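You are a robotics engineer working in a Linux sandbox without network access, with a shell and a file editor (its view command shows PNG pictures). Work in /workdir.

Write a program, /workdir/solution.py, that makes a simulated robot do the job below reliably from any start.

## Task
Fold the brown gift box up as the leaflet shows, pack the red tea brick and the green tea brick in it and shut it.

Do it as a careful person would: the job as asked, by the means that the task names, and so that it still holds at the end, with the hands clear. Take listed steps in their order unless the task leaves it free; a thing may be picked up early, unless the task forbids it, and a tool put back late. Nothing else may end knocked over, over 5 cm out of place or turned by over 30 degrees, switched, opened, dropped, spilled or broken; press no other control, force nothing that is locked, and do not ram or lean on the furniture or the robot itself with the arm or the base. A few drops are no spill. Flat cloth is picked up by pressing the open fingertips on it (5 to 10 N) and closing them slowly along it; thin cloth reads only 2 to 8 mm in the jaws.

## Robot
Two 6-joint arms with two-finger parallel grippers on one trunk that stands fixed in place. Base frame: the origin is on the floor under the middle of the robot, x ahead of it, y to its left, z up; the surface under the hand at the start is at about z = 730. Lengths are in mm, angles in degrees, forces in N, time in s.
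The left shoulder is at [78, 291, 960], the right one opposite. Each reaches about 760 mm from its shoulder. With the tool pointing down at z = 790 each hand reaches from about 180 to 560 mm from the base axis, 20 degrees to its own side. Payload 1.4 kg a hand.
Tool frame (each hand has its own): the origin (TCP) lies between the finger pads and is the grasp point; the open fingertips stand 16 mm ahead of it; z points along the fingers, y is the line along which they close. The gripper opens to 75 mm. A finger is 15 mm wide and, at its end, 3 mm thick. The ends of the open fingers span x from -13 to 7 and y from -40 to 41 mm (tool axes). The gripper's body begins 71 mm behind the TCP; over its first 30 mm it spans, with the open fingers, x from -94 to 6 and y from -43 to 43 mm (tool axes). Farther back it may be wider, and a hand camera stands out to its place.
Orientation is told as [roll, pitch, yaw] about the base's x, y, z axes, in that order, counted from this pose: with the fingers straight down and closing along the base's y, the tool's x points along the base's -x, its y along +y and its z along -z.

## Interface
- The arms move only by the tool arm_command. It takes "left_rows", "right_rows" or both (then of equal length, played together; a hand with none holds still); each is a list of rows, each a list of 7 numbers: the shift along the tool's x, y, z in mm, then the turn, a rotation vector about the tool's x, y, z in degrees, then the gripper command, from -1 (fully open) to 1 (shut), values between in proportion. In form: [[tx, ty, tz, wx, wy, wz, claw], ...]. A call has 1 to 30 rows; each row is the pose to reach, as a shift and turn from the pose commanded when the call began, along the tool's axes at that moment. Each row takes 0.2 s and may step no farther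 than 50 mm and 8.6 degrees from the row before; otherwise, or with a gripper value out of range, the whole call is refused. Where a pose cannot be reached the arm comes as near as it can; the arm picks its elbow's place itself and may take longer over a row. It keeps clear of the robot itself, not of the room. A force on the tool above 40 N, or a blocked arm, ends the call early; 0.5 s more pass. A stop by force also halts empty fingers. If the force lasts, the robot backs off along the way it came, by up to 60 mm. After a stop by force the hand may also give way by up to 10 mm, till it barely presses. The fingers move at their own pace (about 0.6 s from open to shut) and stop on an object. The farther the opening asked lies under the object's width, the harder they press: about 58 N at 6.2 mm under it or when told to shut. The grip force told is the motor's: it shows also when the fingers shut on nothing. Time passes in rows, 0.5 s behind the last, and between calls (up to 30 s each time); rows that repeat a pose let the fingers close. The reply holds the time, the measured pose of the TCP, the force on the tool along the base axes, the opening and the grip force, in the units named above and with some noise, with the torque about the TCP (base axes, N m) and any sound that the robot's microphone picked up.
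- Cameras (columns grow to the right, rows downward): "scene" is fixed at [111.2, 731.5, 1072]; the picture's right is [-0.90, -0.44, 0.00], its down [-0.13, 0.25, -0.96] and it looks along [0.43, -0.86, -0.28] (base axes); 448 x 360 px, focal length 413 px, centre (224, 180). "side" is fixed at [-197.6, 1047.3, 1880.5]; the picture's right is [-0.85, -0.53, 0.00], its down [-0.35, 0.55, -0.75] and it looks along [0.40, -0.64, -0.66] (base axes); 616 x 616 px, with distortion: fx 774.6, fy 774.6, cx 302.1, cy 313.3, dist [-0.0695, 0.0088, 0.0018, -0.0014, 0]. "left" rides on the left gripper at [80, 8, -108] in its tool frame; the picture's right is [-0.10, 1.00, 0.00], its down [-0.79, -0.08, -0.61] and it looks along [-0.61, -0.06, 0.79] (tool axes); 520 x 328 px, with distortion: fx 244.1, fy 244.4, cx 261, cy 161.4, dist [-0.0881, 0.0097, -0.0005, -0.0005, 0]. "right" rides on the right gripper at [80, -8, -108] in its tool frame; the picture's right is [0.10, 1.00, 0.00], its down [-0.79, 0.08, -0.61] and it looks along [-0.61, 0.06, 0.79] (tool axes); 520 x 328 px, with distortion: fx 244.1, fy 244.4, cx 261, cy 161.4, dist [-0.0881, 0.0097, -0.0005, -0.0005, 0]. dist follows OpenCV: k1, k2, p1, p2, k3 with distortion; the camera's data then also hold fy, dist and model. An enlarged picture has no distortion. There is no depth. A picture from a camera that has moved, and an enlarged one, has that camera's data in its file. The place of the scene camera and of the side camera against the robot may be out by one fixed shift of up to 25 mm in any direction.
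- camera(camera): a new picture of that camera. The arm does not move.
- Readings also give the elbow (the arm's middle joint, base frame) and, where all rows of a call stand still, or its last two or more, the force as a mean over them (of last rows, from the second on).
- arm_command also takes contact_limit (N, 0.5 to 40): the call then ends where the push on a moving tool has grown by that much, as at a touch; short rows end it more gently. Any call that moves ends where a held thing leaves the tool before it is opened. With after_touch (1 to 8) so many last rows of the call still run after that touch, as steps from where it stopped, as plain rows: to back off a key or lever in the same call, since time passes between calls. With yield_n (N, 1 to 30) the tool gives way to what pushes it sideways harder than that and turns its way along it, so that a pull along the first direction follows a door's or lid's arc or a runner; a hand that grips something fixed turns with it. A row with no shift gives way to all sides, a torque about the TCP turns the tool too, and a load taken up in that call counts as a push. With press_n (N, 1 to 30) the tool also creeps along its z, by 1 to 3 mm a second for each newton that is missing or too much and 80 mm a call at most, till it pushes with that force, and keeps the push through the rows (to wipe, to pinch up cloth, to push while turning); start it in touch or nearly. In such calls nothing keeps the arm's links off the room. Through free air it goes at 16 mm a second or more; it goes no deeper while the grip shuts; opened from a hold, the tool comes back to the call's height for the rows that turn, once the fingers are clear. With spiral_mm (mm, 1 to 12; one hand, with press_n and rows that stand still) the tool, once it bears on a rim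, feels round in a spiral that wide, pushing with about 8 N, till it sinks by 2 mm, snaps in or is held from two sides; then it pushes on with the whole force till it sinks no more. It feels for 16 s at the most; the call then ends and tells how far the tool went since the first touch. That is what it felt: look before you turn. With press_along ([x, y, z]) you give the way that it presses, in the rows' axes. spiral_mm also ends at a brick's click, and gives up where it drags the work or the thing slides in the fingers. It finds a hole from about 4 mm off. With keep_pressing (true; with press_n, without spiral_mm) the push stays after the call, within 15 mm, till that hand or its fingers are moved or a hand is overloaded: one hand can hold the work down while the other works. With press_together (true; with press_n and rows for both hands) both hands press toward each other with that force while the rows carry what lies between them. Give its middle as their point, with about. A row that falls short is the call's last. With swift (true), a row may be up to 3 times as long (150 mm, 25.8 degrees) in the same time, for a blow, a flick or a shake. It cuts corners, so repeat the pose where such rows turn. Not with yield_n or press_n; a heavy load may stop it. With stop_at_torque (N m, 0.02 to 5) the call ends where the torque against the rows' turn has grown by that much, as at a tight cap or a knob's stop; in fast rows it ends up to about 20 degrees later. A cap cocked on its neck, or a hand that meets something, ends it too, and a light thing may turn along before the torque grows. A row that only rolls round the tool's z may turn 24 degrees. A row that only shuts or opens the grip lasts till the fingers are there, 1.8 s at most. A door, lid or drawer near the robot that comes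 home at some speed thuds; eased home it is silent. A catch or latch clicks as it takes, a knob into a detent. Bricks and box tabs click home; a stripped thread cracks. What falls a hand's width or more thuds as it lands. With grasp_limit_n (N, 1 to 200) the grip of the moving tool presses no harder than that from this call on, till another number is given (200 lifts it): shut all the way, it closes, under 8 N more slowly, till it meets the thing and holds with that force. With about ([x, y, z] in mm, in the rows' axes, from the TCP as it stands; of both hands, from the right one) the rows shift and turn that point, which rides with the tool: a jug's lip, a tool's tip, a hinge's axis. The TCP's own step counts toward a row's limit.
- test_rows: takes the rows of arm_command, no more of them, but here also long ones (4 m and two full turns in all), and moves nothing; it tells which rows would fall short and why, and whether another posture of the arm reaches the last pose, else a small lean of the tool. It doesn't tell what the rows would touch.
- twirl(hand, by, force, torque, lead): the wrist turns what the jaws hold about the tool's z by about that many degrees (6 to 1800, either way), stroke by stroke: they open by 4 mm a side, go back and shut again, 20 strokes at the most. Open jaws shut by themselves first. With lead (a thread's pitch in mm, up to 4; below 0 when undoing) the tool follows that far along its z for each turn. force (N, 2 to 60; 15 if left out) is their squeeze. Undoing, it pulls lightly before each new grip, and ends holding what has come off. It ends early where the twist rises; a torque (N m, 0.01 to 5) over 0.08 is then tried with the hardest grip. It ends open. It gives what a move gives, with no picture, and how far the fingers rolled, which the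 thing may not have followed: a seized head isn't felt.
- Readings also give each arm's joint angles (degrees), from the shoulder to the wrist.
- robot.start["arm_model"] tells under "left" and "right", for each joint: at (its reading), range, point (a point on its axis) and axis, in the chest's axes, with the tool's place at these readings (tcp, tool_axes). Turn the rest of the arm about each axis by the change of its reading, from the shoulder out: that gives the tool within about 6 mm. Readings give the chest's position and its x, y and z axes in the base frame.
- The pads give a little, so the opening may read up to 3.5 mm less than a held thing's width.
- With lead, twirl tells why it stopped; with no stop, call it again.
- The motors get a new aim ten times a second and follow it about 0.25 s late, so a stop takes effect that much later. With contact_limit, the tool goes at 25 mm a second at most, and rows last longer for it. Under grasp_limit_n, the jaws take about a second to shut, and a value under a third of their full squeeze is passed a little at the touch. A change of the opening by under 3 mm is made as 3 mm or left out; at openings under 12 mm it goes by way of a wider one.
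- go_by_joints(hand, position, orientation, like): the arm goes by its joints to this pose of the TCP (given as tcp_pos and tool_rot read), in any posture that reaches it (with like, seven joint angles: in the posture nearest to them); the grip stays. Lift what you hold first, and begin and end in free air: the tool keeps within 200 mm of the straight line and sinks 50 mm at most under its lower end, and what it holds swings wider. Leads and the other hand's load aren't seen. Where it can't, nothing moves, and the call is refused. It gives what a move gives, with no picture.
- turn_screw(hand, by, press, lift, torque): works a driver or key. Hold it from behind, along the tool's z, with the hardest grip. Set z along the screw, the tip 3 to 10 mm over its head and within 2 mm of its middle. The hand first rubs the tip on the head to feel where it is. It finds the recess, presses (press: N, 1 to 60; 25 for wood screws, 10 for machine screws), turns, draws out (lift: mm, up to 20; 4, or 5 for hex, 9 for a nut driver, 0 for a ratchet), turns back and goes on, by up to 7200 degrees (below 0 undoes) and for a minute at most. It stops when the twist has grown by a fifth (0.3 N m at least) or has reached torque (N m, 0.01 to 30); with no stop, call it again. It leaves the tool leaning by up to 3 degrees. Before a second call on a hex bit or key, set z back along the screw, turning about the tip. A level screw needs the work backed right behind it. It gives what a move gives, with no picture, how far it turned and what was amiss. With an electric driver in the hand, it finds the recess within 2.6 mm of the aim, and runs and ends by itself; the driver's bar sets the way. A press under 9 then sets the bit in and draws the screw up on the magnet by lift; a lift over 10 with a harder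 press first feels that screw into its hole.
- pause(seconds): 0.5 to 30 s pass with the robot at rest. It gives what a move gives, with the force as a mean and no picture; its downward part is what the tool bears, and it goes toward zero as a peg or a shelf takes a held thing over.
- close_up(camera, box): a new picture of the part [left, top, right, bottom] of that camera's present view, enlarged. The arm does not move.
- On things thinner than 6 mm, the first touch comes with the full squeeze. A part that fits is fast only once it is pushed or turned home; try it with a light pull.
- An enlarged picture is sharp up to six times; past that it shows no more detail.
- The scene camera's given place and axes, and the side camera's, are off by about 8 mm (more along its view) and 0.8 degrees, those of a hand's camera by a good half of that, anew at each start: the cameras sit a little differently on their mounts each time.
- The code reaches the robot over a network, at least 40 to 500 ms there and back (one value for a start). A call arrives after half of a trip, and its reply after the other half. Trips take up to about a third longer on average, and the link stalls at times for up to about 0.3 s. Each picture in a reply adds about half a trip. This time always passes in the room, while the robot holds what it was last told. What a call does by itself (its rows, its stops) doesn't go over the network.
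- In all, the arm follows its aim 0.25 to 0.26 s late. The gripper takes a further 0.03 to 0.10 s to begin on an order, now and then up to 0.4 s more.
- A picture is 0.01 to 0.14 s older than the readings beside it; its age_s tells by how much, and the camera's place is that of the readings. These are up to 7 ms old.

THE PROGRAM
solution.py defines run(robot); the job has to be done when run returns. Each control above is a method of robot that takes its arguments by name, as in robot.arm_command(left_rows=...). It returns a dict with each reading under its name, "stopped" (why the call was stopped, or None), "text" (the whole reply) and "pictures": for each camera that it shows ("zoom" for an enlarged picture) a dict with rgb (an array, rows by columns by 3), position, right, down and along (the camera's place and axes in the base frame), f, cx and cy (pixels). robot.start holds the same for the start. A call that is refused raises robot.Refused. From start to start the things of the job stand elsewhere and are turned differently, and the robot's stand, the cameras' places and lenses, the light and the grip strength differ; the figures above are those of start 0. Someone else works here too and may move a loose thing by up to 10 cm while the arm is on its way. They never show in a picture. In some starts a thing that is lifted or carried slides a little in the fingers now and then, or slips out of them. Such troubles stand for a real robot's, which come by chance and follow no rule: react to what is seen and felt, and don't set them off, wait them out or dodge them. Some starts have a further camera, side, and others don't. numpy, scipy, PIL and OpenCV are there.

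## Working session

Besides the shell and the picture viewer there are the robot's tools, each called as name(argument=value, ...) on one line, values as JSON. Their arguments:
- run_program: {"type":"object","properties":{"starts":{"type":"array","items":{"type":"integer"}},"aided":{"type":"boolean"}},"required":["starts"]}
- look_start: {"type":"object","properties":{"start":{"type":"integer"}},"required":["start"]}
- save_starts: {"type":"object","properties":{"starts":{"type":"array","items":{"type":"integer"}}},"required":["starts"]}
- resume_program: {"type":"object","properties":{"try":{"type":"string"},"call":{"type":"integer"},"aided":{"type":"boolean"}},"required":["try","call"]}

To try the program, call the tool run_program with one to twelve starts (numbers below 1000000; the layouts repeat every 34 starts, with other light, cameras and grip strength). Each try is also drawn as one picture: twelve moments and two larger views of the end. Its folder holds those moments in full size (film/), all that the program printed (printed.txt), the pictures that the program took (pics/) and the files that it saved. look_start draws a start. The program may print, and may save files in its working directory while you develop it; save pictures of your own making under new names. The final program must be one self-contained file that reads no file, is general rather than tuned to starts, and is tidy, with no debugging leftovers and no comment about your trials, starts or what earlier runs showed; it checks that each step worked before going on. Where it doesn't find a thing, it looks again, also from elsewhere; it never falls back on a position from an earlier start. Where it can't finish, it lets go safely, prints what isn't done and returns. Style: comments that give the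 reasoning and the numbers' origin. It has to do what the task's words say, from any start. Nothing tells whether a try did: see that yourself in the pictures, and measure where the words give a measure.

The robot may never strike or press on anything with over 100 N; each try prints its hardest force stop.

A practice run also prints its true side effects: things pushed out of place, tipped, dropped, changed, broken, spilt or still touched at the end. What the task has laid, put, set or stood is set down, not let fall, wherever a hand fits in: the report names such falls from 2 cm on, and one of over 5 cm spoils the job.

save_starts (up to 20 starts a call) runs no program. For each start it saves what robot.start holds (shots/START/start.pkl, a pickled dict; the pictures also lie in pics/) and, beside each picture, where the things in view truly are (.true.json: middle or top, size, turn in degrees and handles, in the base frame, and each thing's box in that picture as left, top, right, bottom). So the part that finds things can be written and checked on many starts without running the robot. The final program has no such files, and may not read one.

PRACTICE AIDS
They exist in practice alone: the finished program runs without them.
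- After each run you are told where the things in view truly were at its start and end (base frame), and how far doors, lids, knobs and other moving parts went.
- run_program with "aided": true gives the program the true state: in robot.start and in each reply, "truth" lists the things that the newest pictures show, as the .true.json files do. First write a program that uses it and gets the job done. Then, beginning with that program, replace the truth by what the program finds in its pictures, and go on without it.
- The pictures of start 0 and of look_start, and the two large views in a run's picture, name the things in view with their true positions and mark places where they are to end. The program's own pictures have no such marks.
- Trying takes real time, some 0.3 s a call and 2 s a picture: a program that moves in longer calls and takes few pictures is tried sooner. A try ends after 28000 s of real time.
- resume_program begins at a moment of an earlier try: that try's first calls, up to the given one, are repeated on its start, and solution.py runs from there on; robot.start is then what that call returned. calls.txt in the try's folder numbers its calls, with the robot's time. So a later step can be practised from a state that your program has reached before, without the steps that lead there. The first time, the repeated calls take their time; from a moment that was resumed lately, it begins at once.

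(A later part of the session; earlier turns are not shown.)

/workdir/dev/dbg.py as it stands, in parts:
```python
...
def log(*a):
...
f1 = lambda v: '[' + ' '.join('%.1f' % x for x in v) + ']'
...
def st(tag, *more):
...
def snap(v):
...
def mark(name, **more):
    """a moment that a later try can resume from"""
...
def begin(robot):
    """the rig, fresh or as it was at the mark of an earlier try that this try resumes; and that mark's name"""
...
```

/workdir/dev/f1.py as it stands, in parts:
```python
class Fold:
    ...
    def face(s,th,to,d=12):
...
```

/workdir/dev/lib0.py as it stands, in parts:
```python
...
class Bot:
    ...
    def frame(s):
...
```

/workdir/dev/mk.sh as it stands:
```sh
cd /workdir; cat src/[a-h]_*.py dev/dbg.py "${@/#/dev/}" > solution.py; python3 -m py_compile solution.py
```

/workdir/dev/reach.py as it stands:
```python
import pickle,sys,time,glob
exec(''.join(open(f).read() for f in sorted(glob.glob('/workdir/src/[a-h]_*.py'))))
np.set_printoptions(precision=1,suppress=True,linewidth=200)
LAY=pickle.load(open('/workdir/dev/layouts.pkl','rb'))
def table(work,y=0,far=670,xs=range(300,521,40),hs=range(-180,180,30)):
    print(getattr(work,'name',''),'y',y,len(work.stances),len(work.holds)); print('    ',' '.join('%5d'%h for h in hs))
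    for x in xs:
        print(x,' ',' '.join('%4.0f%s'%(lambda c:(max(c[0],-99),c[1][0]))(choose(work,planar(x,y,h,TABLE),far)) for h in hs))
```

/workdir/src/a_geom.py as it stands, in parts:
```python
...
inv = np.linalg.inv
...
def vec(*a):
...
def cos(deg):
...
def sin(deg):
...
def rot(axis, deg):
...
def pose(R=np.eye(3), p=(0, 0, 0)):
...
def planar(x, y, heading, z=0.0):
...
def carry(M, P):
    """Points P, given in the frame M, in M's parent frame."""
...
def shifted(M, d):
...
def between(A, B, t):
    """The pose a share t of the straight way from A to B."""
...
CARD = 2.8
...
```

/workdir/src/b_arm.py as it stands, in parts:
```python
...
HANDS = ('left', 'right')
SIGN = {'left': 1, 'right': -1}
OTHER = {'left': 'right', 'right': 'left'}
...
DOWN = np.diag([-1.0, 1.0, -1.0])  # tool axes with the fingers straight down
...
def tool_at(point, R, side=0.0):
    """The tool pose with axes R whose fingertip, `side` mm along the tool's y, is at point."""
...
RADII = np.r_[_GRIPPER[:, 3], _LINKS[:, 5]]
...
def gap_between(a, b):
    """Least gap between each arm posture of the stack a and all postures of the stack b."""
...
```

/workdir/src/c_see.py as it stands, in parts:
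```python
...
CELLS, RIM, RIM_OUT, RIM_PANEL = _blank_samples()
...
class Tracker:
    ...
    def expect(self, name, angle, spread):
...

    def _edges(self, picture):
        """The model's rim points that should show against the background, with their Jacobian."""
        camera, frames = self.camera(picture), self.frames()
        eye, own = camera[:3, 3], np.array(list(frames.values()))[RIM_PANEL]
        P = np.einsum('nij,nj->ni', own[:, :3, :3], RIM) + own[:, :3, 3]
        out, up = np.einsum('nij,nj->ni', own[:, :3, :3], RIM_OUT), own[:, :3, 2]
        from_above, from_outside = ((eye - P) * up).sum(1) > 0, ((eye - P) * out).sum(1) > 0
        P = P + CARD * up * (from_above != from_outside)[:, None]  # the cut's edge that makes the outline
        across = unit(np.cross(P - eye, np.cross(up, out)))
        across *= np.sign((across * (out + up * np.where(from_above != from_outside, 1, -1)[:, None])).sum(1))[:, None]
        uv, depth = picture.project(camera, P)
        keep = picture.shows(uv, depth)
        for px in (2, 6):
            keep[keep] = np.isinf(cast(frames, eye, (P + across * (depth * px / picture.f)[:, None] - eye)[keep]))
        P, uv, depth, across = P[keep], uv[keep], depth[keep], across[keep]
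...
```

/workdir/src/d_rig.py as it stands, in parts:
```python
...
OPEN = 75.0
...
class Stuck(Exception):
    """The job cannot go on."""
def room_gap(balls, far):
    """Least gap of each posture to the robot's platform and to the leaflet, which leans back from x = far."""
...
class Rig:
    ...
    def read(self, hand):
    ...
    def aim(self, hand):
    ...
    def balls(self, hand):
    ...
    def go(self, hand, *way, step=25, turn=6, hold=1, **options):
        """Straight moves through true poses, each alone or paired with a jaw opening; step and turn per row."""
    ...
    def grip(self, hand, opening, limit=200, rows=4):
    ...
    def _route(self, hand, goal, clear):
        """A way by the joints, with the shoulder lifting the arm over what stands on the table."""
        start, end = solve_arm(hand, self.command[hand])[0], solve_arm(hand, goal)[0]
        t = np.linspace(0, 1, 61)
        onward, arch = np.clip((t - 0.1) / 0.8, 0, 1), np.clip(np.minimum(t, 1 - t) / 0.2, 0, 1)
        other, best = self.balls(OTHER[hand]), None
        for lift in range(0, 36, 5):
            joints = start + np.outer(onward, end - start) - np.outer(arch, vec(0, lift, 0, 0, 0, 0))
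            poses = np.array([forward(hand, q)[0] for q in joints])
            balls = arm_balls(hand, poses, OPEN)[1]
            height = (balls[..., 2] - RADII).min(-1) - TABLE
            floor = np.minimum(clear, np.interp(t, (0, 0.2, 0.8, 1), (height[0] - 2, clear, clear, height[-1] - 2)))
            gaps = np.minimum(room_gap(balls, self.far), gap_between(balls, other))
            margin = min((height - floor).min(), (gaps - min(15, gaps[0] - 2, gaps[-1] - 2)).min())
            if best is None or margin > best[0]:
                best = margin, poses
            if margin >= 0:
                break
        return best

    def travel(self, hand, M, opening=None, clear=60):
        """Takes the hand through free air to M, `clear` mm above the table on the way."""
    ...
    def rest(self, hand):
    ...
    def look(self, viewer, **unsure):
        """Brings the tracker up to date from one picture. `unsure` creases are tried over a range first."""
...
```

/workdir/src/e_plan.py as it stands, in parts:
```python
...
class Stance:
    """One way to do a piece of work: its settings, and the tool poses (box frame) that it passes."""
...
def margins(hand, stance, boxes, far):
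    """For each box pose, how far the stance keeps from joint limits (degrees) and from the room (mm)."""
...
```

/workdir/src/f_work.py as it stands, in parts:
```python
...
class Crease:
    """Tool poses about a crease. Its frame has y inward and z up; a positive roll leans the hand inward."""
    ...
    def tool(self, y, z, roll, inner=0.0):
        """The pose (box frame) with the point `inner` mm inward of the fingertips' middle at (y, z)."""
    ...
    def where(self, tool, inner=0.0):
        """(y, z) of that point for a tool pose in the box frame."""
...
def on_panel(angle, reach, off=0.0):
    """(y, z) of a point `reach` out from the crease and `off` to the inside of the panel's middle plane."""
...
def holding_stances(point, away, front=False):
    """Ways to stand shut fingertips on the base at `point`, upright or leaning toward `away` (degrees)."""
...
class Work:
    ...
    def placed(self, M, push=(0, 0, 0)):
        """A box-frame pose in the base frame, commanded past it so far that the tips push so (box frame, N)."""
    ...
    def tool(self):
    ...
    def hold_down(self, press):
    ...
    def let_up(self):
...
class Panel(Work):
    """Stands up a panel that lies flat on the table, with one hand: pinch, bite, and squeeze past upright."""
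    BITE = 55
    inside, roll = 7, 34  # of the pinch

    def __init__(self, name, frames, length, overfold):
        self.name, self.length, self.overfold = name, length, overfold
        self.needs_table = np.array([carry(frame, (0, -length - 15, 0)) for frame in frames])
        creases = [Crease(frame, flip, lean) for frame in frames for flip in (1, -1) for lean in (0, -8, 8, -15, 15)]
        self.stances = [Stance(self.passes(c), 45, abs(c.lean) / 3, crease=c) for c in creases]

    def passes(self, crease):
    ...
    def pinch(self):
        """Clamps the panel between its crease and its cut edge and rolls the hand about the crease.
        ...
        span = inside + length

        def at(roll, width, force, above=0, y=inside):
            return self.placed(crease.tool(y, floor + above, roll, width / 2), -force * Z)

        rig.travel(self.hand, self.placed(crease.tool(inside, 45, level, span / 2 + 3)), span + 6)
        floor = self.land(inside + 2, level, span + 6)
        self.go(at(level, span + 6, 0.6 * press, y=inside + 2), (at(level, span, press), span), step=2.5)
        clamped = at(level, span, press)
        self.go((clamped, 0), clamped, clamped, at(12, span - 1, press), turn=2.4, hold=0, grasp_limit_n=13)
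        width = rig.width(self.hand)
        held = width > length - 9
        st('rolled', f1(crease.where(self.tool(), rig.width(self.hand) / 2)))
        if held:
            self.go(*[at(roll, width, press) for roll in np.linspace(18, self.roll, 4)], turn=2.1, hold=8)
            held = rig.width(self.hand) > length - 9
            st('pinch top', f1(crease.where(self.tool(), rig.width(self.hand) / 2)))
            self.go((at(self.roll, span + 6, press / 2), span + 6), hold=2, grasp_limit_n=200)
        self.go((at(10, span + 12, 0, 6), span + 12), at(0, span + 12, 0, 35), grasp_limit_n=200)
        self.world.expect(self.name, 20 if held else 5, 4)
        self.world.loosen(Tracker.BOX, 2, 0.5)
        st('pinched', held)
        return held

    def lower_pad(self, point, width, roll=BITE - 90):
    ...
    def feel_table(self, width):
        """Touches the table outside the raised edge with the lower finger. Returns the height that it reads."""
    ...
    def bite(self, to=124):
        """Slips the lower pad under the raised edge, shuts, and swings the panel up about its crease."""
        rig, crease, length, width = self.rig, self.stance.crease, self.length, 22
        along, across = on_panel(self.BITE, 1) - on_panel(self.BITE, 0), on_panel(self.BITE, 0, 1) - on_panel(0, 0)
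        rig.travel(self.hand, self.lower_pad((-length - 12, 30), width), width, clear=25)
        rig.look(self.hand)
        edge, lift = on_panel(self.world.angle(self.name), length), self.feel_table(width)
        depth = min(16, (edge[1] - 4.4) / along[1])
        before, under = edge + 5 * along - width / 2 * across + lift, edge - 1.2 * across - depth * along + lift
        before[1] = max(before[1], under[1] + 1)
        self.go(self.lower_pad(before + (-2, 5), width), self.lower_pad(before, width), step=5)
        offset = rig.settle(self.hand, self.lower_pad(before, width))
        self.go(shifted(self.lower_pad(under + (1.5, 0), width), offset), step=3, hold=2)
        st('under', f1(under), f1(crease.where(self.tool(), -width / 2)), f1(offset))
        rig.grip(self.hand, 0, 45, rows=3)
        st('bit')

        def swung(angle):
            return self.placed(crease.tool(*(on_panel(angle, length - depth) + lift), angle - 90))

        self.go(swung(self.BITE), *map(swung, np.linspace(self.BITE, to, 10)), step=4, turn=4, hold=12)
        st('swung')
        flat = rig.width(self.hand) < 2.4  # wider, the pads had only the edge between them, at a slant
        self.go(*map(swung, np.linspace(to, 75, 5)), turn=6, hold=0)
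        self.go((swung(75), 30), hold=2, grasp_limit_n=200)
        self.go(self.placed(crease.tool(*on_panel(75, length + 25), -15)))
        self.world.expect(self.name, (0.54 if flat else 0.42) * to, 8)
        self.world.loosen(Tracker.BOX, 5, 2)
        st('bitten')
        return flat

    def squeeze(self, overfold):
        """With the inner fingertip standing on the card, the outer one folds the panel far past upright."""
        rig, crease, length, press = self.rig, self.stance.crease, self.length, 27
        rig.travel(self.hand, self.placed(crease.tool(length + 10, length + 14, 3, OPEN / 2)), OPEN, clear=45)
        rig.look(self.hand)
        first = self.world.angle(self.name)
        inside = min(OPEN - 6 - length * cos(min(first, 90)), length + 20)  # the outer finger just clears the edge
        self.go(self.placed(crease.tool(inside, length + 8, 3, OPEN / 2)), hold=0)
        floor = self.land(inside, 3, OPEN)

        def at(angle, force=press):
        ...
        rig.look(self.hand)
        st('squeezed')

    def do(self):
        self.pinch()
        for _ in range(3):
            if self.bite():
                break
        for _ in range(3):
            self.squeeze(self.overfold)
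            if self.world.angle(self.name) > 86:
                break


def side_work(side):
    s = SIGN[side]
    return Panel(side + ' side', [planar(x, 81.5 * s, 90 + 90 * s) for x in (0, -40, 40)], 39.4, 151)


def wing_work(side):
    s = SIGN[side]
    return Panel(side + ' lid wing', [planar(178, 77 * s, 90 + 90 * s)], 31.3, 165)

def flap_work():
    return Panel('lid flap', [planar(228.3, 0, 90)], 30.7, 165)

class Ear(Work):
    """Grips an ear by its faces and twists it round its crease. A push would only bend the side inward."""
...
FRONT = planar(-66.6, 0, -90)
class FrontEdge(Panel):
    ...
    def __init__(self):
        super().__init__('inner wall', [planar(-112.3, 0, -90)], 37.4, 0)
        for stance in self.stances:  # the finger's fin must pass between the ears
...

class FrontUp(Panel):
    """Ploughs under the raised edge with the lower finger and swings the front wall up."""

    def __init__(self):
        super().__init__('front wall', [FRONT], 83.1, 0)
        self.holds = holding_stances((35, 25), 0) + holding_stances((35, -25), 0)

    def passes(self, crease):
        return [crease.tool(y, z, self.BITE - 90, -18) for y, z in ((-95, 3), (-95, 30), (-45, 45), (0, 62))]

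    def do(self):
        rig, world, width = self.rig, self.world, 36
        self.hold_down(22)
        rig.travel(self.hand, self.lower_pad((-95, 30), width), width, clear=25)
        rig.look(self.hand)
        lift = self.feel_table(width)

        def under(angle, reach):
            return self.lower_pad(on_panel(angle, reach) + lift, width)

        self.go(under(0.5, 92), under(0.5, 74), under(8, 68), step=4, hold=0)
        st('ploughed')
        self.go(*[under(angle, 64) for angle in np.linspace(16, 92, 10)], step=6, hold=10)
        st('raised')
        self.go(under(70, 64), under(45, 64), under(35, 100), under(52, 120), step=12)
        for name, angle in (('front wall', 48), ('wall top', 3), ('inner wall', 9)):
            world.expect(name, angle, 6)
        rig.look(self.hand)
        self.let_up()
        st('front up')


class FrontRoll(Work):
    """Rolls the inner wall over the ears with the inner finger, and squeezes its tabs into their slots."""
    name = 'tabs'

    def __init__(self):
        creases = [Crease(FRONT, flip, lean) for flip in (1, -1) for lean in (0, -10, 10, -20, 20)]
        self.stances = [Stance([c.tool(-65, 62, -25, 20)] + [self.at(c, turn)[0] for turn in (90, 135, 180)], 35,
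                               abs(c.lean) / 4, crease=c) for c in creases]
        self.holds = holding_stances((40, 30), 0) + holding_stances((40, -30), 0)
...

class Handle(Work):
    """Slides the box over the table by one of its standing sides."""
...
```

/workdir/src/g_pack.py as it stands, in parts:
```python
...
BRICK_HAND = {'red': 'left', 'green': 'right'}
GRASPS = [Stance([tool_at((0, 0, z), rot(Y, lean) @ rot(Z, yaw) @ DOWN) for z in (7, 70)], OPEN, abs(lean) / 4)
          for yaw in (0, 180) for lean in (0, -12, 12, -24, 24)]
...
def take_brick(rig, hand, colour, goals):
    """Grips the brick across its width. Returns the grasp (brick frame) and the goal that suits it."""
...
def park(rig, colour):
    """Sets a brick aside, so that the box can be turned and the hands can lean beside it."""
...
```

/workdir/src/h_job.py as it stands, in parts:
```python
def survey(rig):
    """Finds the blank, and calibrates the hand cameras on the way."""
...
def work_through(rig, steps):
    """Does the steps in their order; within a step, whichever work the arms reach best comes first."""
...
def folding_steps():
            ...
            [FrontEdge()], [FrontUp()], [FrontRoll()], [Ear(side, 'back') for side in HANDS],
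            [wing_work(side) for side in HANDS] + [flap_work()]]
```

```bash
cd /workdir; python3 - <<'E'
p='src/f_work.py'; s=open(p).read()

# pinch as in run 23
a=s.index("        clamped = at(level, span, press)"); b=s.index("        self.go((at(10, span + 12, 0, 6)")
s=s[:a]+'''        # As the panel rises, the inner fingertip slides up to the crease and the jaws follow.
        rolls = np.linspace(self.roll / 8, self.roll, 8)
        rolled = [at(roll, np.interp(roll, (10, 25), (span - 2, min(span - 2, length - 4.7 * (inside > 4)))), press) for roll in rolls]
        clamped = at(level, span, press)
        self.go((clamped, 0), clamped, clamped, *rolled[:5], turn=2.4, hold=0, grasp_limit_n=12.5)
        held = rig.width(self.hand) > length - 9
        st('rolled', f1(crease.where(self.tool(), rig.width(self.hand) / 2)))
        if held:
            self.go(*rolled[5:], turn=1.6, hold=8)
            held = rig.width(self.hand) > length - 9
            st('pinch top', f1(crease.where(self.tool(), rig.width(self.hand) / 2)))
            self.go((at(self.roll, span + 6, press / 2), span + 6), hold=2, grasp_limit_n=200)
'''+s[b:]
s=s.replace("inside, roll = 7, 34  # of the pinch","inside, roll = 6, 37  # of the pinch")
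s=s.replace("""    def __init__(self, name, frames, length, overfold):
        self.name, self.length, self.overfold = name, length, overfold
""","""    def __init__(self, name, frames, length, overfold=0, enough=0):
        self.name, self.length, self.overfold, self.enough = name, length, overfold, enough
""")
s=s.replace("flat = rig.width(self.hand) < 2.4 ","flat = 1.2 < rig.width(self.hand) < 2.4 ")
s=s.replace("inside = min(OPEN - 6 - length * cos(min(first, 90)), length + 20)  # the outer finger just clears the edge","inside = min(OPEN - 10 - length * cos(min(first, 90)), length + 20)  # the outer finger clears the edge by 10")
a=s.index("    def do(self):\n        self.pinch()\n        for _ in range(3):"); b=s.index("def side_work")
s=s[:a]+'''    def do(self):
        for _ in range(8):
            angle = self.world.angle(self.name)
            if angle > self.enough:
                return
            if self.length * sin(min(angle, 90)) < 6:
                self.pinch()
            elif angle < 56:
                self.bite()
            else:
                self.squeeze(self.overfold)
            self.rig.look(self.hand)
        raise Stuck(f'the {self.name} does not stay up')


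'''+s[b:]
s=s.replace("        rig.look(self.hand)\n        st('squeezed')\n\n    def do","        st('squeezed')\n\n    def do")
s=s.replace("39.4, 151)","39.4, 151, 81)").replace("31.3, 165)","31.3, 165, 86)").replace("30.7, 165)","30.7, 168, 92)")
s=s.replace("37.4, 0)","37.4)")
s=s.replace("""    def do(self):
        self.pinch()


class FrontUp""","""    def do(self):
        for _ in range(4):
            self.pinch()
            self.rig.look(self.hand)
            if self.world.angle(self.name) > 6:
                return
        raise Stuck('the inner wall does not come off the table')


class FrontUp""")
a=s.index("class FrontUp"); b=s.index("class Handle")
s=s[:a]+'''class FrontUp(Panel):
    """Ploughs under the raised edge, lifts the front wall, and creases the fold at its top.

    Rolled over uncreased, that fold gives too late: the inner wall ends too high for its slots.
    """

    def __init__(self):
        super().__init__('front wall', [FRONT], 83.1)
        for stance in self.stances:
            stance.crease.frame = stance.crease.frame @ planar(-12 * stance.crease.flip, 0, 0)
        self.holds = holding_stances((35, 25), 0) + holding_stances((35, -25), 0)

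    def passes(self, crease):
        return [crease.tool(y, z, self.BITE - 90, -18) for y, z in ((-95, 3), (-95, 30), (-35, 55))] + [
            crease.tool(-39, 3, 16), crease.tool(-32, 80, 0)]

    def do(self):
        rig, world, crease, width = self.rig, self.world, self.stance.crease, 22
        self.hold_down(22)
        rig.travel(self.hand, self.lower_pad((-95, 30), 36), 36, clear=25)
        rig.look(self.hand)
        lift = self.feel_table(36)

        def under(angle, reach, width=36):
            return self.lower_pad(on_panel(angle, reach, -1.4) + lift + (0, 1.4), width), width

        def upon(angle, roll, force):
            push = crease.frame[:3, :3] @ vec(0, -sin(angle) / 2, -cos(angle)) * force
            return self.placed(crease.tool(*(on_panel(angle, 26, 1.4) + lift), roll, width / 2), push), width

        def clamped(roll, force=12):
            return self.placed(crease.tool(-38, CARD + lift[1], roll), -force * Z)

        self.go(under(0.5, 92), under(0.5, 74), under(8, 68), step=4, hold=0)
        st('ploughed')
        self.go(*[under(angle, 64) for angle in np.linspace(16, 66, 6)], step=7, hold=3)
        st('raised')
        self.go(under(55, 60, 28), under(50, 26, width), step=7, hold=0)
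        st('deep')
        self.go(upon(35, -20, 3), upon(17, -8, 10), upon(0, 0, 18), step=4, turn=3, hold=2)
        st('bent', f1(crease.where(self.tool(), rig.width(self.hand) / 2) - lift))
        snap(self.hand)
        self.go((clamped(0), 0), hold=4, grasp_limit_n=45)
        st('clamped', f1(crease.where(self.tool()) - lift))
        self.go(clamped(16), turn=4, hold=15)
        st('creased', f1(crease.where(self.tool()) - lift))
        snap(self.hand)
        self.go(clamped(-12, 4), hold=0)
        self.go((clamped(-12, 4), 36), hold=1, grasp_limit_n=200)
        self.go(*[self.placed(crease.tool(*tip)) for tip in ((-34, 25, -5), (-30, 80, 0))], step=12)
        for name, angle in (('front wall', 30), ('wall top', 58), ('inner wall', 10)):
            world.expect(name, angle, 8)
        rig.look(self.hand)
        self.let_up()
        st('front up')


class FrontRoll(Work):
    """Stands the front wall up with the outer finger and rolls the inner wall down with the inner one."""
    name = 'tabs'
    LEAN, WIDE = -42, 64

    def __init__(self):
        creases = [Crease(FRONT, flip, lean) for flip in (1, -1) for lean in (0, -10, 10, -20, 20)]
        self.stances = [Stance([self.behind(c, 20, 20), self.behind(c, 86)] + [self.at(c, turn)[0] for turn in (100, 180)],
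                               45, abs(c.lean) / 4, crease=c) for c in creases]
        self.holds = holding_stances((45, 30), 0) + holding_stances((45, -30), 0)

    def behind(self, crease, angle, back=0):
        """The pose with the outer finger behind the top of the front wall."""
        tip = on_panel(angle, 34, -1.4) if angle > 90 + self.LEAN else (
            on_panel(angle, 39, -1.4) + 5 * vec(-sin(self.LEAN), -cos(self.LEAN)))
        return crease.tool(tip[0] - back, max(tip[1], 6), self.LEAN, -self.WIDE / 2)

    @staticmethod
    def at(crease, turn):
        """Pose and opening with the inner wall turned so far from straight up, the front wall upright."""
        top = min(turn - 10, 88)
        y, z = (vec(np.interp(turn, (90, 150), (-2, 0)), 40.4) + 6.7 * vec(sin(top), cos(top))
                + 27 * vec(sin(turn), cos(turn)) + CARD / 2 * vec(-cos(turn), sin(turn)))
        roll = np.interp(turn, (50, 90, 120, 160), (-42, -25, -12, 0))
        width = (y + np.interp(turn, (90, 150), (3.5, 1.4))) / cos(roll)
        return crease.tool(y, z, roll, width / 2), width

    def do(self):
        rig, world, crease = self.rig, self.world, self.stance.crease

        def at(turn):
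            M, width = self.at(crease, turn)
            force = np.interp(turn, (60, 100), (3, 0)), 0, -np.interp(turn, (60, 95, 180), (0, 6, 3))
            return self.placed(M, force), width

        self.hold_down(22)
        first = world.angle('front wall')
        rig.travel(self.hand, self.placed(shifted(self.behind(crease, first, 22), 55 * Z)), self.WIDE)
        rig.look(self.hand)
        first = world.angle('front wall')
        self.go(self.placed(self.behind(crease, first, 18)), step=10, hold=0)
        self.go(*[self.placed(self.behind(crease, angle), np.interp(angle, (first, 86), (0, 3.5)) * X)
                  for angle in np.linspace(first, 86, 8)], step=5, hold=2)
        st('stood', f1(crease.where(self.tool(), -rig.width(self.hand) / 2)))
        snap(self.hand)
        self.go(at(50), hold=2)
        for first in (55, 90, 125, 155):
            self.go(*map(at, np.linspace(first, min(first + 30, 180), 6)), step=4, turn=3, hold=0, loose=True)
            st(f'turn{first + 30}', f1(crease.where(self.tool(), rig.width(self.hand) / 2)), f1(crease.where(self.tool(), -rig.width(self.hand) / 2)))
            snap(self.hand)
        rig.grip(self.hand, 0)
        st('squeezed')
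        snap(self.hand)
        self.go((self.placed(crease.tool(3, 14, 0)), 60), hold=3, loose=True)
        st('opened')
        self.go(self.placed(crease.tool(3, 80, 0)), step=12, loose=True)
        for name in ('front wall', 'wall top', 'inner wall'):
            world.expect(name, 90, 3)
        rig.look(self.hand)
        self.let_up()
        st('rolled')
        if world.angle('front wall') < 80:
            raise Stuck('the front wall does not lock')


BACK = planar(66.7, 0, 90)


class Lid(Work):
    """What raising the back wall and shutting the lid have in common: a push on the lid's outer face."""

    @staticmethod
    def point(turn, reach, off=0.0):
        """(y, z) of a point `reach` along the lid, which has turned so far from lying flat.

        The back wall has the longer lever, so it takes four fifths of the turn till it stands.
        """
        return on_panel(min(0.82 * turn, 90), 39) + on_panel(turn, reach, off) - on_panel(0, 0)

    def behind(self, crease, turn, back=0.0):
        """The pose with the shut fingers behind the lid's end."""
        roll = np.interp(turn, (100, 180), (-35, -10))
        if turn < 55:  # the lid's end rides on the finger's back
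            tip = self.point(turn, 122.6, -1.4) + 18 * vec(cos(55), -sin(55)) - 5 * vec(sin(55), cos(55))
        else:
            tip = self.point(turn, 104, -np.interp(turn, (55, 90, 180), (6, 4, 1.4)))
        return crease.tool(tip[0] - back, max(tip[1], 6), roll)

    def pushing(self, turn):
        """1.6 N at the lid's end make the crease's moment."""
        return self.placed(self.behind(self.stance.crease, turn), 1.6 * vec(-sin(turn), 0, cos(turn)))


class BackUp(Lid):
    """Lifts the lid by its flap, gets a finger under it, and pushes till the back wall stands."""
    name = 'back wall'

    def __init__(self):
        creases = [Crease(BACK, flip, lean) for flip in (1, -1) for lean in (0, -10, 10, -20, 20)]
        self.stances = [Stance([self.on_flap(c, 0), self.on_flap(c, 46), self.behind(c, 15, 40), self.behind(c, 55),
                                self.behind(c, 112)], 20, abs(c.lean) / 4, crease=c) for c in creases]
        self.holds = holding_stances((-10, 25), 180, True) + holding_stances((-10, -25), 180, True)

    def on_flap(self, crease, turn, up=14):
        roll = 3 + 0.48 * turn
        return crease.tool(*(self.point(turn, 122.6) + up * vec(sin(roll), cos(roll))), roll)

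    def do(self):
        rig, world, crease = self.rig, self.world, self.stance.crease
        self.hold_down(15)
        rig.travel(self.hand, self.placed(self.on_flap(crease, 0, 55)), 40)
        rig.look(self.hand)
        self.go(self.placed(self.on_flap(crease, 0)), step=12)
        rig.grip(self.hand, 0, 45)
        st('flap')
        self.go(*[self.placed(self.on_flap(crease, turn)) for turn in np.linspace(5, 46, 8)], step=12, hold=6)
        st('lifted')
        self.go(*[self.placed(self.on_flap(crease, turn)) for turn in (38, 30, 22)], hold=0)
        self.go((rig.aim(self.hand), 40), hold=2, grasp_limit_n=200)
        self.go(self.placed(self.on_flap(crease, 22, 60)))
        world.expect('back wall', 16, 6)
        rig.look(self.hand)
        st('let go')
        first = world.angle('back wall') + world.angle('lid')
        self.go((self.placed(shifted(self.behind(crease, first, 50), 70 * Z)), 0), self.placed(self.behind(crease, first, 40)))
        self.go(*map(self.pushing, np.linspace(first, 112, 16)), step=14, hold=10)
        st('stands')
        snap(self.hand)
        self.go(*map(self.pushing, np.linspace(112, 55, 8)), self.placed(self.behind(crease, 55, 40)), hold=0)
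        world.expect('back wall', 54, 6)
        world.expect('lid', 3, 3)
        rig.look(self.hand)
        self.let_up()
        st('back up')


class Shut(Lid):
    """Pushes the lid shut. The other hand holds the box down by its front wall till the push does so itself."""
    name = 'lid'

    def __init__(self):
        creases = [Crease(BACK, flip, lean) for flip in (1, -1) for lean in (0, -10, 10, -20, 20)]
        self.stances = [Stance([self.behind(c, 55, 35), self.behind(c, 95), self.behind(c, 128)], 0, abs(c.lean) / 4,
                               crease=c) for c in creases]
        # Leaning outward, the fingertips' ends and fins make a shallow V that meets the narrow wall top.
        self.holds = [Stance([M, shifted(M, vec(-25, 0, 45))], 0) for M in (
            tool_at((-64, y, 44), rot(Y, -lean) @ rot(Z, yaw) @ DOWN)
            for y in (0, -40, 40) for lean in (22, 30) for yaw in (0, 180, -40, 40, 140, 220))]

    def do(self):
        rig, world, crease = self.rig, self.world, self.stance.crease
        self.hold_down(10)
        first = world.angle('back wall') + world.angle('lid')
        rig.travel(self.hand, self.placed(self.behind(crease, first, 35)), 0)
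        rig.look(self.hand)
        self.go(*map(self.pushing, np.linspace(first, 128, 12)), step=14)
        st('leaning')
        self.let_up()
        rig.rest(OTHER[self.hand])
        for turns in ((132, 156), (158, 166), (168, 174), (176, 184)):
            self.go(*map(self.pushing, np.linspace(*turns, 6)), step=8)
            st(f'shut{turns[1]}')
            snap(self.hand)
            snap(OTHER[self.hand])
        self.go(shifted(rig.aim(self.hand), -4 * Z), step=2, hold=10)
        st('pressed')
        self.go(shifted(rig.aim(self.hand), 70 * Z), step=8)
        rig.look(self.hand)
        st('shut')


'''+s[b:]
open(p,'w').write(s)

p='src/d_rig.py'; s=open(p).read()
s=s.replace("""        other, best = self.balls(OTHER[hand]), None
""","""        other, card, best = self.balls(OTHER[hand]), cKDTree(self.world.rim()[0]), None
""")
s=s.replace("""            gaps = np.minimum(room_gap(balls, self.far), gap_between(balls, other))
""","""            gaps = np.min([room_gap(balls, self.far), gap_between(balls, other), (card.query(balls)[0] - RADII).min(-1)], 0)
""")
open(p,'w').write(s)

p='src/c_see.py'; s=open(p).read()
s=s.replace('''    def _edges(self, picture):
        """The model's rim points that should show against the background, with their Jacobian."""
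        camera, frames = self.camera(picture), self.frames()
        eye, own = camera[:3, 3], np.array(list(frames.values()))[RIM_PANEL]
        P = np.einsum('nij,nj->ni', own[:, :3, :3], RIM) + own[:, :3, 3]
        out, up = np.einsum('nij,nj->ni', own[:, :3, :3], RIM_OUT), own[:, :3, 2]
''','''    def rim(self):
        """Points along each panel's rim in the base frame, with the ways out of the panel and off its inner face."""
        own = np.array(list(self.frames().values()))[RIM_PANEL]
        return (np.einsum('nij,nj->ni', own[:, :3, :3], RIM) + own[:, :3, 3],
                np.einsum('nij,nj->ni', own[:, :3, :3], RIM_OUT), own[:, :3, 2])

    def _edges(self, picture):
        """The model's rim points that should show against the background, with their Jacobian."""
        camera, frames = self.camera(picture), self.frames()
        eye, (P, out, up) = camera[:3, 3], self.rim()
''')
open(p,'w').write(s)

p='src/g_pack.py'; s=open(p).read()
s+='''

class Pack(Work):
    """Sets a brick down in its half of the box, lengthwise from front to back."""

    def __init__(self, colour):
        self.name, self.colour, self.hands = colour + ' tea brick', colour, (BRICK_HAND[colour],)
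        self.places = [planar(5, 35 * SIGN[self.hands[0]], turn, CARD) for turn in (0, 180)]
        self.stances = [Stance(place @ grasp.poses, 55, grasp.cost) for place in self.places for grasp in GRASPS[::5]]

    def way_in(self, brick, goal):
        """Brick poses round the raised lid and over a wall; low, so that a brick that slips doesn't fall far."""
        box = self.world.box()
        start = carry(inv(box), brick[:3, 3])[:2]
        ways = [[(np.clip(start[0], 0, 260), 170 * s), (0, 150 * s)] for s in (1, -1)] + [[]] * int(start[0] < 60)
        found = []
        for corners in ways:
            points = np.array([start, *corners, carry(inv(box), goal[:3, 3])[:2]])
            gone = np.r_[0, np.cumsum(np.linalg.norm(np.diff(points, axis=0), axis=1))]
            poses = []
            for t in np.linspace(0, 1, 25):
                x, y = (np.interp(t * gone[-1], gone, points[:, i]) for i in (0, 1))
                z = np.interp(max(abs(x) - 67, abs(y) - 82), (60, 110), (49, 14))
                poses.append(pose(between(brick, goal, min(1, 1.3 * t))[:3, :3], carry(box, (x, y, z))))
            found.append((gone[-1], np.array(poses)))
        return found

    def do(self):
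        rig, world, hand = self.rig, self.world, self.hand
        held, goal = take_brick(rig, hand, self.colour, [world.box() @ place for place in self.places])
        place = inv(world.box()) @ goal
        way = max(self.way_in(rig.bricks[self.colour], goal), key=lambda found: min(
            margins(hand, Stance([held], 50), found[1], rig.far)[0].min(), 5) - found[0] / 100)[1]
        self.go(*(way @ held), step=25, turn=8)
        rig.look(hand)
        st('over box')
        goal = world.box() @ place @ held
        self.go(shifted(goal, 46 * Z), shifted(goal, 8 * Z), step=10, hold=0)
        self.go(shifted(goal, -3 * Z), step=3, hold=2)
        st('set down')
        self.go((rig.aim(hand), 58), hold=2, grasp_limit_n=200)
        self.go(shifted(goal, 70 * Z))
        rig.bricks[self.colour] = world.box() @ place
        st('packed')
'''
open(p,'w').write(s)
p='src/h_job.py'; s=open(p).read()
s=s.replace("""            [wing_work(side) for side in HANDS] + [flap_work()]]""","""            [wing_work(side) for side in HANDS] + [flap_work()], [BackUp()],
            [Pack(colour) for colour in BRICK_HAND], [Shut()]]""")
open(p,'w').write(s)
E
cat > dev/x3.py <<'E'
def run(robot):
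    rig, at = begin(robot)
    rig.deadline = robot.start['time'] + 1200
    try:
        if not at:
            survey(rig); mark('survey')
            for colour in BRICK_HAND: park(rig, colour)
            mark('parked')
        work_through(rig, folding_steps())
    except Stuck as e:
        log('STUCK', e)
E
bash dev/mk.sh x3.py
cat > /tmp/t.py <<'E'
exec(open('/workdir/dev/reach.py').read())
for w in (FrontUp(),FrontRoll(),Ear('left','back'),wing_work('left'),flap_work(),BackUp(),Pack('red'),Shut()):
    table(w,y=0,xs=range(300,501,50))
E
time timeout 500 python3 /tmp/t.py
```

```text
front wall y 0 10 90
      -180  -150  -120   -90   -60   -30     0    30    60    90   120   150
300    -99l    8l   12l   12l  -99l  -99l  -99l  -99l  -99r   12r   12r    8r
350    -99r  -99l   12l   14l   -4l  -99l  -99l  -99l   -4r   14r   12r  -99r
400    -99l  -99l   12l   14l   12l  -99l  -99l  -99l   12r   14r   12r  -99r
450    -99l  -99l    5l   14l   14l   10l  -18l   10r   14r   14r    5r  -99r
500    -99l  -99l  -99l   10l   12l    3l  -28l    3r   12r   10r  -99r  -99r
tabs y 0 10 90
      -180  -150  -120   -90   -60   -30     0    30    60    90   120   150
300    -99r    9l   13l   12l  -99l  -99l  -99l  -99r  -99r   12r   13r    9r
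350    -99l    5l   14l   14l   10l  -99r  -99l  -99l   10r   14r   14r    5r
400    -99l  -99l   12l   14l   14l    4l  -99l    4r   14r   14r   12r  -99r
450    -99l  -99l   10l   14l   14l   12l    1l   12r   14r   14r   10r  -99r
500    -99l  -99l   -2l   12l   14l   10l  -99l   10r   14r   12r   -2r  -99r
left back ear y 0 5 84
      -180  -150  -120   -90   -60   -30     0    30    60    90   120   150
300    -99r  -99l  -14r   -8r  -18r  -15r    7l   -8l  -16l   -3r  -99r  -99l
350    -99r  -31l   -6l    1r  -16r  -16r    5l   -6l   -9l   12r  -99r  -99r
400    -14l  -16l   -1r  -15r  -16r  -99r   -5l   -9l   -9l   12r   12r   12r
450    -15l  -99l    2r  -15r  -99r  -99l   -5l   -9l   -9l   12r   12r   12r
500    -18l  -99r   -8r  -99r  -99r  -99l  -99l   -9l  -18l   -5r   12r   12r
left lid wing y 0 10 0
      -180  -150  -120   -90   -60   -30     0    30    60    90   120   150
300    -15r  -15r  -12r   -5r  -44r  -15l  -12l   -0l   -7l  -19l  -19l  -19l
350    -12r  -12r    8r  -25r  -48l  -30l  -30l  -13l    2l  -19l  -19l  -19l
400    -12r   -3r    9r  -35r  -56l  -48l  -44l  -17l   -9l  -12l  -19l  -12l
450      6r   12r   -7r  -60r  -80l  -61l  -45l  -30l  -24l    1l  -12l  -12l
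500     12r   15r  -15r  -85r  -99l  -64l  -51l  -51l  -38l   -7l    4l   -8l
lid flap y 0 10 0
      -180  -150  -120   -90   -60   -30     0    30    60    90   120   150
300    -19l  -19l  -15r   12r   13r  -25r  -74l  -25l   13l   12l  -15l  -19l
350    -19l  -19l  -12r   15r   10r  -31r  -98r  -31l   10l   15l  -12l  -19l
400    -19l  -19l  -10r   15r   -4r  -56r  -99l  -56l   -4l   15l  -10l  -19l
450    -19l  -19l    8r   15r  -29r  -81r  -99l  -81l  -29l   15l    8l  -19l
500    -19l  -12l   11r   12r  -46r  -99r  -99l  -99l  -46l   12l   11l  -12l
back wall y 0 10 58
      -180  -150  -120   -90   -60   -30     0    30    60    90   120   150
300    -99l  -99l  -99r    7r    6r  -99r  -99l  -99l    6l    7l  -99l  -99l
350    -99l  -99l  -99r   12r   12r  -99r  -99r  -99l   12l   12l  -99l  -99l
400    -99l  -99r   -5r   12r   10r  -99r  -99l  -99l   10l   12l   -5l  -99l
450    -99l  -99r    4r   12r  -99r  -99r  -99l  -99l  -99l   12l    4l  -99l
500    -99l  -99r    4r   10r  -99r  -99r  -99l  -99l  -99l   10l    4l  -99l
red tea brick y 0 4 0
      -180  -150  -120   -90   -60   -30     0    30    60    90   120   150
300     10l   15l   15l   15l   15l   15l   15l   12l   12l   15l   15l    7l
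350     15l   15l   15l   15l   15l   15l   15l   15l   15l   15l   15l   15l
400     10l   15l   15l    7l    7l   15l   15l   15l   15l   15l   15l   13l
450     -9l    9l    2l   -4l  -12l   -5l    7l   15l   15l   15l    5l   -5l
500    -21l  -10l  -19l   -8l  -31l  -26l  -15l    5l   15l   -1l  -14l  -24l
lid y 0 10 36
      -180  -150  -120   -90   -60   -30     0    30    60    90   120   150
300    -99l  -99l    6r   15r   14r  -99r  -99l  -99l   14l   15l    6l  -99l
350    -99l  -99l    7r   15r   12r  -99r  -99r  -99l   12l   15l    7l  -99l
400    -99l    2r   12r   15r   10r  -99r  -99l  -99l   10l   15l   12l    2l
450    -99l  -99r   15r   15r   -1r  -99r  -99l  -99l   -1l   15l   15l  -99l
500    -99l  -99r    8r   12r  -99r  -99r  -99l  -99l  -99l   12l    8l  -99l
real	0m12.359s
user	0m12.141s
sys	0m0.155s
```

resume_program(try="029_start0", call=210, aided=true)

```text
start 0: the program ran to its end; ended at 628 s after 48 calls; force stops 0; side effects: none; picture: runs/030_start0/film.png
truly, at the start (base frame, mm): brown gift box middle [387.0, 59.0, 731.0], turned -91.0 degrees; red tea brick middle [427.0, 240.0, 741.0], turned -72.0 degrees; brown gift box inside top [389.0, 59.0, 733.0], turned -91.0 degrees; green tea brick middle [433.0, -203.0, 741.0], turned 52.0 degrees; brown gift box right front ear middle [298.0, -41.0, 731.0], turned to -0.0 degrees (shut 90.0, open 0.0); brown gift box right side middle [385.0, -43.0, 731.0], turned to 0.0 degrees (shut 90.0, open 0.0); brown gift box front wall middle [301.0, 60.0, 731.0], turned to -0.0 degrees (shut 90.0, open 0.0); brown gift box wall top middle [278.0, 61.0, 731.0], turned to -0.0 degrees (shut 90.0, open 0.0); brown gift box right back ear middle [471.0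, -44.0, 731.0], turned to 0.0 degrees (shut 90.0, open 0.0); brown gift box inner wall middle [255.0, 61.0, 731.0], turned to 0.0 degrees (shut 90.0, open 0.0); brown gift box left front ear middle [301.0, 161.0, 731.0], turned to -0.0 degrees (shut 90.0, open 0.0); brown gift box back wall middle [473.0, 57.0, 731.0], turned to -0.0 degrees (shut 90.0, open 0.0); brown gift box left side middle [389.0, 160.0, 731.0], turned to 0.0 degrees (shut 90.0, open 0.0); brown gift box right lid wing middle [555.0, -36.0, 731.0], turned to 0.0 degrees (shut 90.0, open 0.0); brown gift box lid middle [554.0, 55.0, 731.0], turned to 0.0 degrees (shut 90.0, open 0.0); brown gift box left back ear middle [474.0, 158.0, 731.0], turned to 0.0 degrees (shut 90.0, open 0.0)
truly, at the end (base frame, mm): brown gift box middle [424.0, 96.0, 732.0], turned -179.0 degrees; red tea brick middle [400.0, 428.0, 741.0], turned -70.0 degrees; brown gift box inside top [424.0, 95.0, 733.0], turned -179.0 degrees; green tea brick middle [401.0, -427.0, 741.0], turned 69.0 degrees; brown gift box inner wall middle [422.0, 191.0, 775.0], turned to 60.5 degrees (shut 90.0, open 0.0); brown gift box wall top middle [422.0, 198.0, 755.0], turned to 26.0 degrees (shut 90.0, open 0.0); brown gift box back wall middle [426.0, 10.0, 732.0], turned to 0.0 degrees (shut 90.0, open 0.0); brown gift box front wall middle [422.0, 180.0, 742.0], turned to 31.6 degrees (shut 90.0, open 0.0); brown gift box right back ear middle [339.0, 9.0, 751.0], turned to -11.6 degrees (shut 90.0, open 0.0); brown gift box right side middle [341.0, 94.0, 751.0], turned to 86.6 degrees (shut 90.0, open 0.0); brown gift box right front ear middle [364.0, 162.0, 752.0], turned to 82.1 degrees (shut 90.0, open 0.0); brown gift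 box left front ear middle [481.0, 164.0, 752.0], turned to 82.2 degrees (shut 90.0, open 0.0); brown gift box left side middle [506.0, 98.0, 751.0], turned to 86.6 degrees (shut 90.0, open 0.0); brown gift box left back ear middle [512.0, 13.0, 751.0], turned to -10.8 degrees (shut 90.0, open 0.0); brown gift box lid middle [428.0, -71.0, 732.0], turned to -0.0 degrees (shut 90.0, open 0.0); brown gift box right lid wing middle [336.0, -76.0, 732.0], turned to 0.2 degrees (shut 90.0, open 0.0)
truly, parts that move: brown gift box right front ear turns from 90 (shut) to 0 (open) degrees: -0 at the start, -27.9 to 139.4 on the way, 82.1 at the end; brown gift box right side turns from 90 (shut) to 0 (open) degrees: 0 at the start, 0 to 146.1 on the way, 86.6 at the end; brown gift box front wall turns from 90 (shut) to 0 (open) degrees: -0 at the start, -0.4 to 62.7 on the way, 31.6 at the end; brown gift box wall top turns from 90 (shut) to 0 (open) degrees: -0 at the start, -0 to 93 on the way, 26 at the end; brown gift box right back ear turns from 90 (shut) to 0 (open) degrees: 0 at the start, -27.9 to 0.8 on the way, -11.6 at the end; brown gift box inner wall turns from 90 (shut) to 0 (open) degrees: 0 at the start, 0 to 105.7 on the way, 60.5 at the end; brown gift box left front ear turns from 90 (shut) to 0 (open) degrees: -0 at the start, -26.8 to 139.6 on the way, 82.2 at the end; brown gift box back wall turns from 90 (shut) to 0 (open) degrees: -0 at the start, -1.6 to 2.1 on the way, 0 at the end
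```

```bash
cd /workdir; sed -i 's/ -e .^hold .//' dev/show.sh; bash dev/show.sh - . 60; ls runs/030_start0/pics | grep png | tr '\n' ' '
```

```text
--- runs/030_start0
resumed /workdir/runs/029_start0/marks.pkl inner wall
WORK front wall left 14
  CHEAT box [424 84 -89]
hold c215 r:F[4 0 18] B[425 98]-88 RFE=81 RS=87 RBE=-12 IW=15 LFE=81 LS=87 LBE=-11
  look left c217 met0.69 box[423.4 88.7 -88.3] err[-1.7 -8.9 5.4 0.4 2.5 2.1]
ploughed c220 l:F[-3 1 -1] w36.1 g2 r:F[4 1 19] B[424 99]-88 WT=1 IW=17
raised c221 l:F[-5 2 2] w36.1 g1 r:F[4 1 18] B[424 99]-88 RS=86 FW=40 WT=10 IW=30 LS=86
deep c222 l:F[-5 0 1] w22.6 g2 r:F[4 1 18] B[424 99]-88 RFE=82 FW=37 WT=2 IW=17 LFE=81
bent c223 l:F[-2 1 20] w22.3 g4 r:F[4 1 17] B[424 99]-88 FW=0 WT=50 IW=34 [-20.5 3.9]
clamped c225 l:F[-1 2 18] w2.7 g58 r:F[4 1 18] B[424 99]-88 WT=78 IW=14 [-37.5 4.6]
creased c226 l:F[0 3 18] w2.5 g58 r:F[4 1 18] B[424 99]-88 WT=93 IW=15 [-35.6 5.2]
  look left c231 met0.62 box[423.6 88.8 -88.4] err[-0.8 -8.0 3.8 0.7 2.6 2.7]
front up c232 l:F[0 1 -1] w36.4 g0 r:F[0 0 -2] B[424 98]-88 FW=12 WT=52 IW=14
WORK tabs left 14
hold c238 r:F[4 -2 21] B[424 98]-88
stood c242 l:F[-7 2 -1] w64.3 g2 r:F[4 -1 20] B[424 99]-88 RFE=84 RS=85 FW=57 LFE=83 LS=84 [-13.2 28.7]
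turn85 c245 l:F[-7 2 4] w39.9 g8 r:F[4 -1 20] B[425 97]-89 RFE=82 RS=83 FW=51 WT=33 IW=80 LFE=82 LS=83 [21.0 39.4] [-15.3 23.0]
turn120 c247 l:F[-6 3 12] w37.0 g33 r:F[5 -1 20] B[425 97]-89 RFE=88 RS=90 FW=54 WT=23 IW=102 LFE=89 LS=90 [20.7 28.6] [-15.7 22.2]
turn155 c249 l:F[-8 1 20] w36.8 g58 r:F[4 -1 20] B[425 97]-89 RFE=113 RS=93 FW=62 WT=19 IW=106 LFE=113 LS=93 [23.2 25.0] [-13.6 24.0]
turn185 c251 l:F[-2 2 22] w36.8 g57 r:F[3 0 19] B[425 97]-89 FW=63 WT=20 IW=104 [21.5 24.0] [-15.3 23.8]
squeezed c253 l:F[-2 1 24] w36.8 g58 r:F[4 -1 20] B[425 97]-89
opened c255 l:F[-1 1 0] w59.8 g1 r:F[4 -1 19] B[425 97]-89 RFE=82 RS=87 FW=38 WT=24 IW=61 LFE=82 LS=87
rolled c258 l:F[1 0 -1] w59.7 g0 r:F[1 1 -2] B[424 96]-89 RS=87 FW=32 WT=26
STUCK the front wall does not lock
257_right.png 261_left.png 268_left.png 272_left.png 276_left.png 281_right.png 286_left.png 289_left.png 292_left.png 294_left.png 296_left.png 298_left.png 300_left.png 303_left.png 
```

```bash
cd /workdir; python3 - <<'E'
p='src/f_work.py'; s=open(p).read()
s=s.replace("""        def under(angle, reach, width=36):
            return self.lower_pad(on_panel(angle, reach, -1.4) + lift + (0, 1.4), width), width
""","""        def under(angle, reach, width=36, force=0):
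            tool = crease.tool(*(on_panel(angle, reach, -1.4) + lift + (0, 1.4)), self.BITE - 90, -width / 2)
            return self.placed(tool, force * X), width
""")
s=s.replace("self.go(*[under(angle, 64) for angle in np.linspace(16, 66, 6)], step=7, hold=3)","self.go(*[under(angle, 64, force=angle / 16) for angle in np.linspace(16, 72, 6)], step=8, hold=5)")
s=s.replace("self.go(clamped(16), turn=4, hold=15)","self.go(clamped(20), turn=4, hold=15)").replace("crease.tool(-39, 3, 16), crease","crease.tool(-39, 3, 20), crease")
a=s.index("    def behind(self, crease, angle, back=0):"); b=s.index("        rig.grip(self.hand, 0)\n        st('squeezed')")
s=s[:a]+'''    def behind(self, crease, angle, back=0):
        """The pose with the outer finger behind the top of the front wall."""
        tip = on_panel(angle, 31, -1.4) if angle > 90 + self.LEAN else (
            on_panel(angle, 39, -1.4) + 8 * vec(-sin(self.LEAN), -cos(self.LEAN)))
        return crease.tool(tip[0] - back, max(tip[1], 2.5), self.LEAN, -self.WIDE / 2)

    @staticmethod
    def at(crease, turn):
        """Pose and opening with the inner wall turned so far from straight up, the front wall upright."""
        top = min(turn - 12, 88)
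        y, z = (vec(0, 40.4) + 6.7 * vec(sin(top), cos(top)) + 24 * vec(sin(turn), cos(turn))
                + CARD / 2 * vec(-cos(turn), sin(turn)))
        roll = np.interp(turn, (62, 90, 120, 160), (-42, -27, -13, 0))
        width = (y + CARD / 2) / cos(roll)
        return crease.tool(y, z, roll, width / 2), width

    def do(self):
        rig, world, crease = self.rig, self.world, self.stance.crease

        def outer():
            return crease.where(self.tool(), -rig.width(self.hand) / 2)

        def behind(angle, force):
            return self.placed(shifted(self.behind(crease, angle), felt), force * X)

        def at(turn):
            M, width = self.at(crease, turn)
            force = np.interp(turn, (62, 95, 150), (stop - 2.5, 2, 3)), 0, -np.interp(turn, (62, 95, 180), (0, 6, 3))
            return self.placed(shifted(M, felt), force), width

        self.hold_down(22)
        rig.travel(self.hand, self.placed(crease.tool(-58, 60, self.LEAN, -self.WIDE / 2)), self.WIDE)
        rig.look(self.hand)
        self.go(self.placed(crease.tool(-54, 10, self.LEAN, -self.WIDE / 2)), step=10, hold=0)
        self.go(self.placed(crease.tool(-54, -3, self.LEAN, -self.WIDE / 2)), step=3)
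        felt = (outer()[1] - 2) * Z  # the finger's back touches the table 2 mm under its pad's end
        first, stop = world.angle('front wall'), 6
        self.go(*[behind(angle, stop * min(1, 0.3 + angle / 70)) for angle in np.linspace(first, 90, 9)], step=6, hold=2)
        for _ in range(5):  # on till the wall meets the sides, which tells where it is
            st('stood', stop, f1(outer()))
            before, stop = outer()[0], stop + 1.5
            self.go(behind(90, stop), step=2, hold=2)
            if outer()[0] - before < 1.2:
                break
        felt += (outer()[0] + 0.5) * X
        st('stood', stop, f1(outer()), f1(felt))
        snap(self.hand)
        self.go(at(62), hold=2)
        for first in (65, 95, 125, 155):
            self.go(*map(at, np.linspace(first, first + 25, 6)), step=4, turn=3, hold=0, loose=True)
            st(f'turn{first + 25}', f1(crease.where(self.tool(), rig.width(self.hand) / 2)), f1(outer()))
            snap(self.hand)
'''+s[b:]
s=s.replace("""        self.stances = [Stance([self.behind(c, 20, 20), self.behind(c, 86)]""","""        self.stances = [Stance([self.behind(c, 10, 20), self.behind(c, 90)]""")
open(p,'w').write(s)
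E
bash dev/mk.sh x3.py
```

```text
(no output)
```

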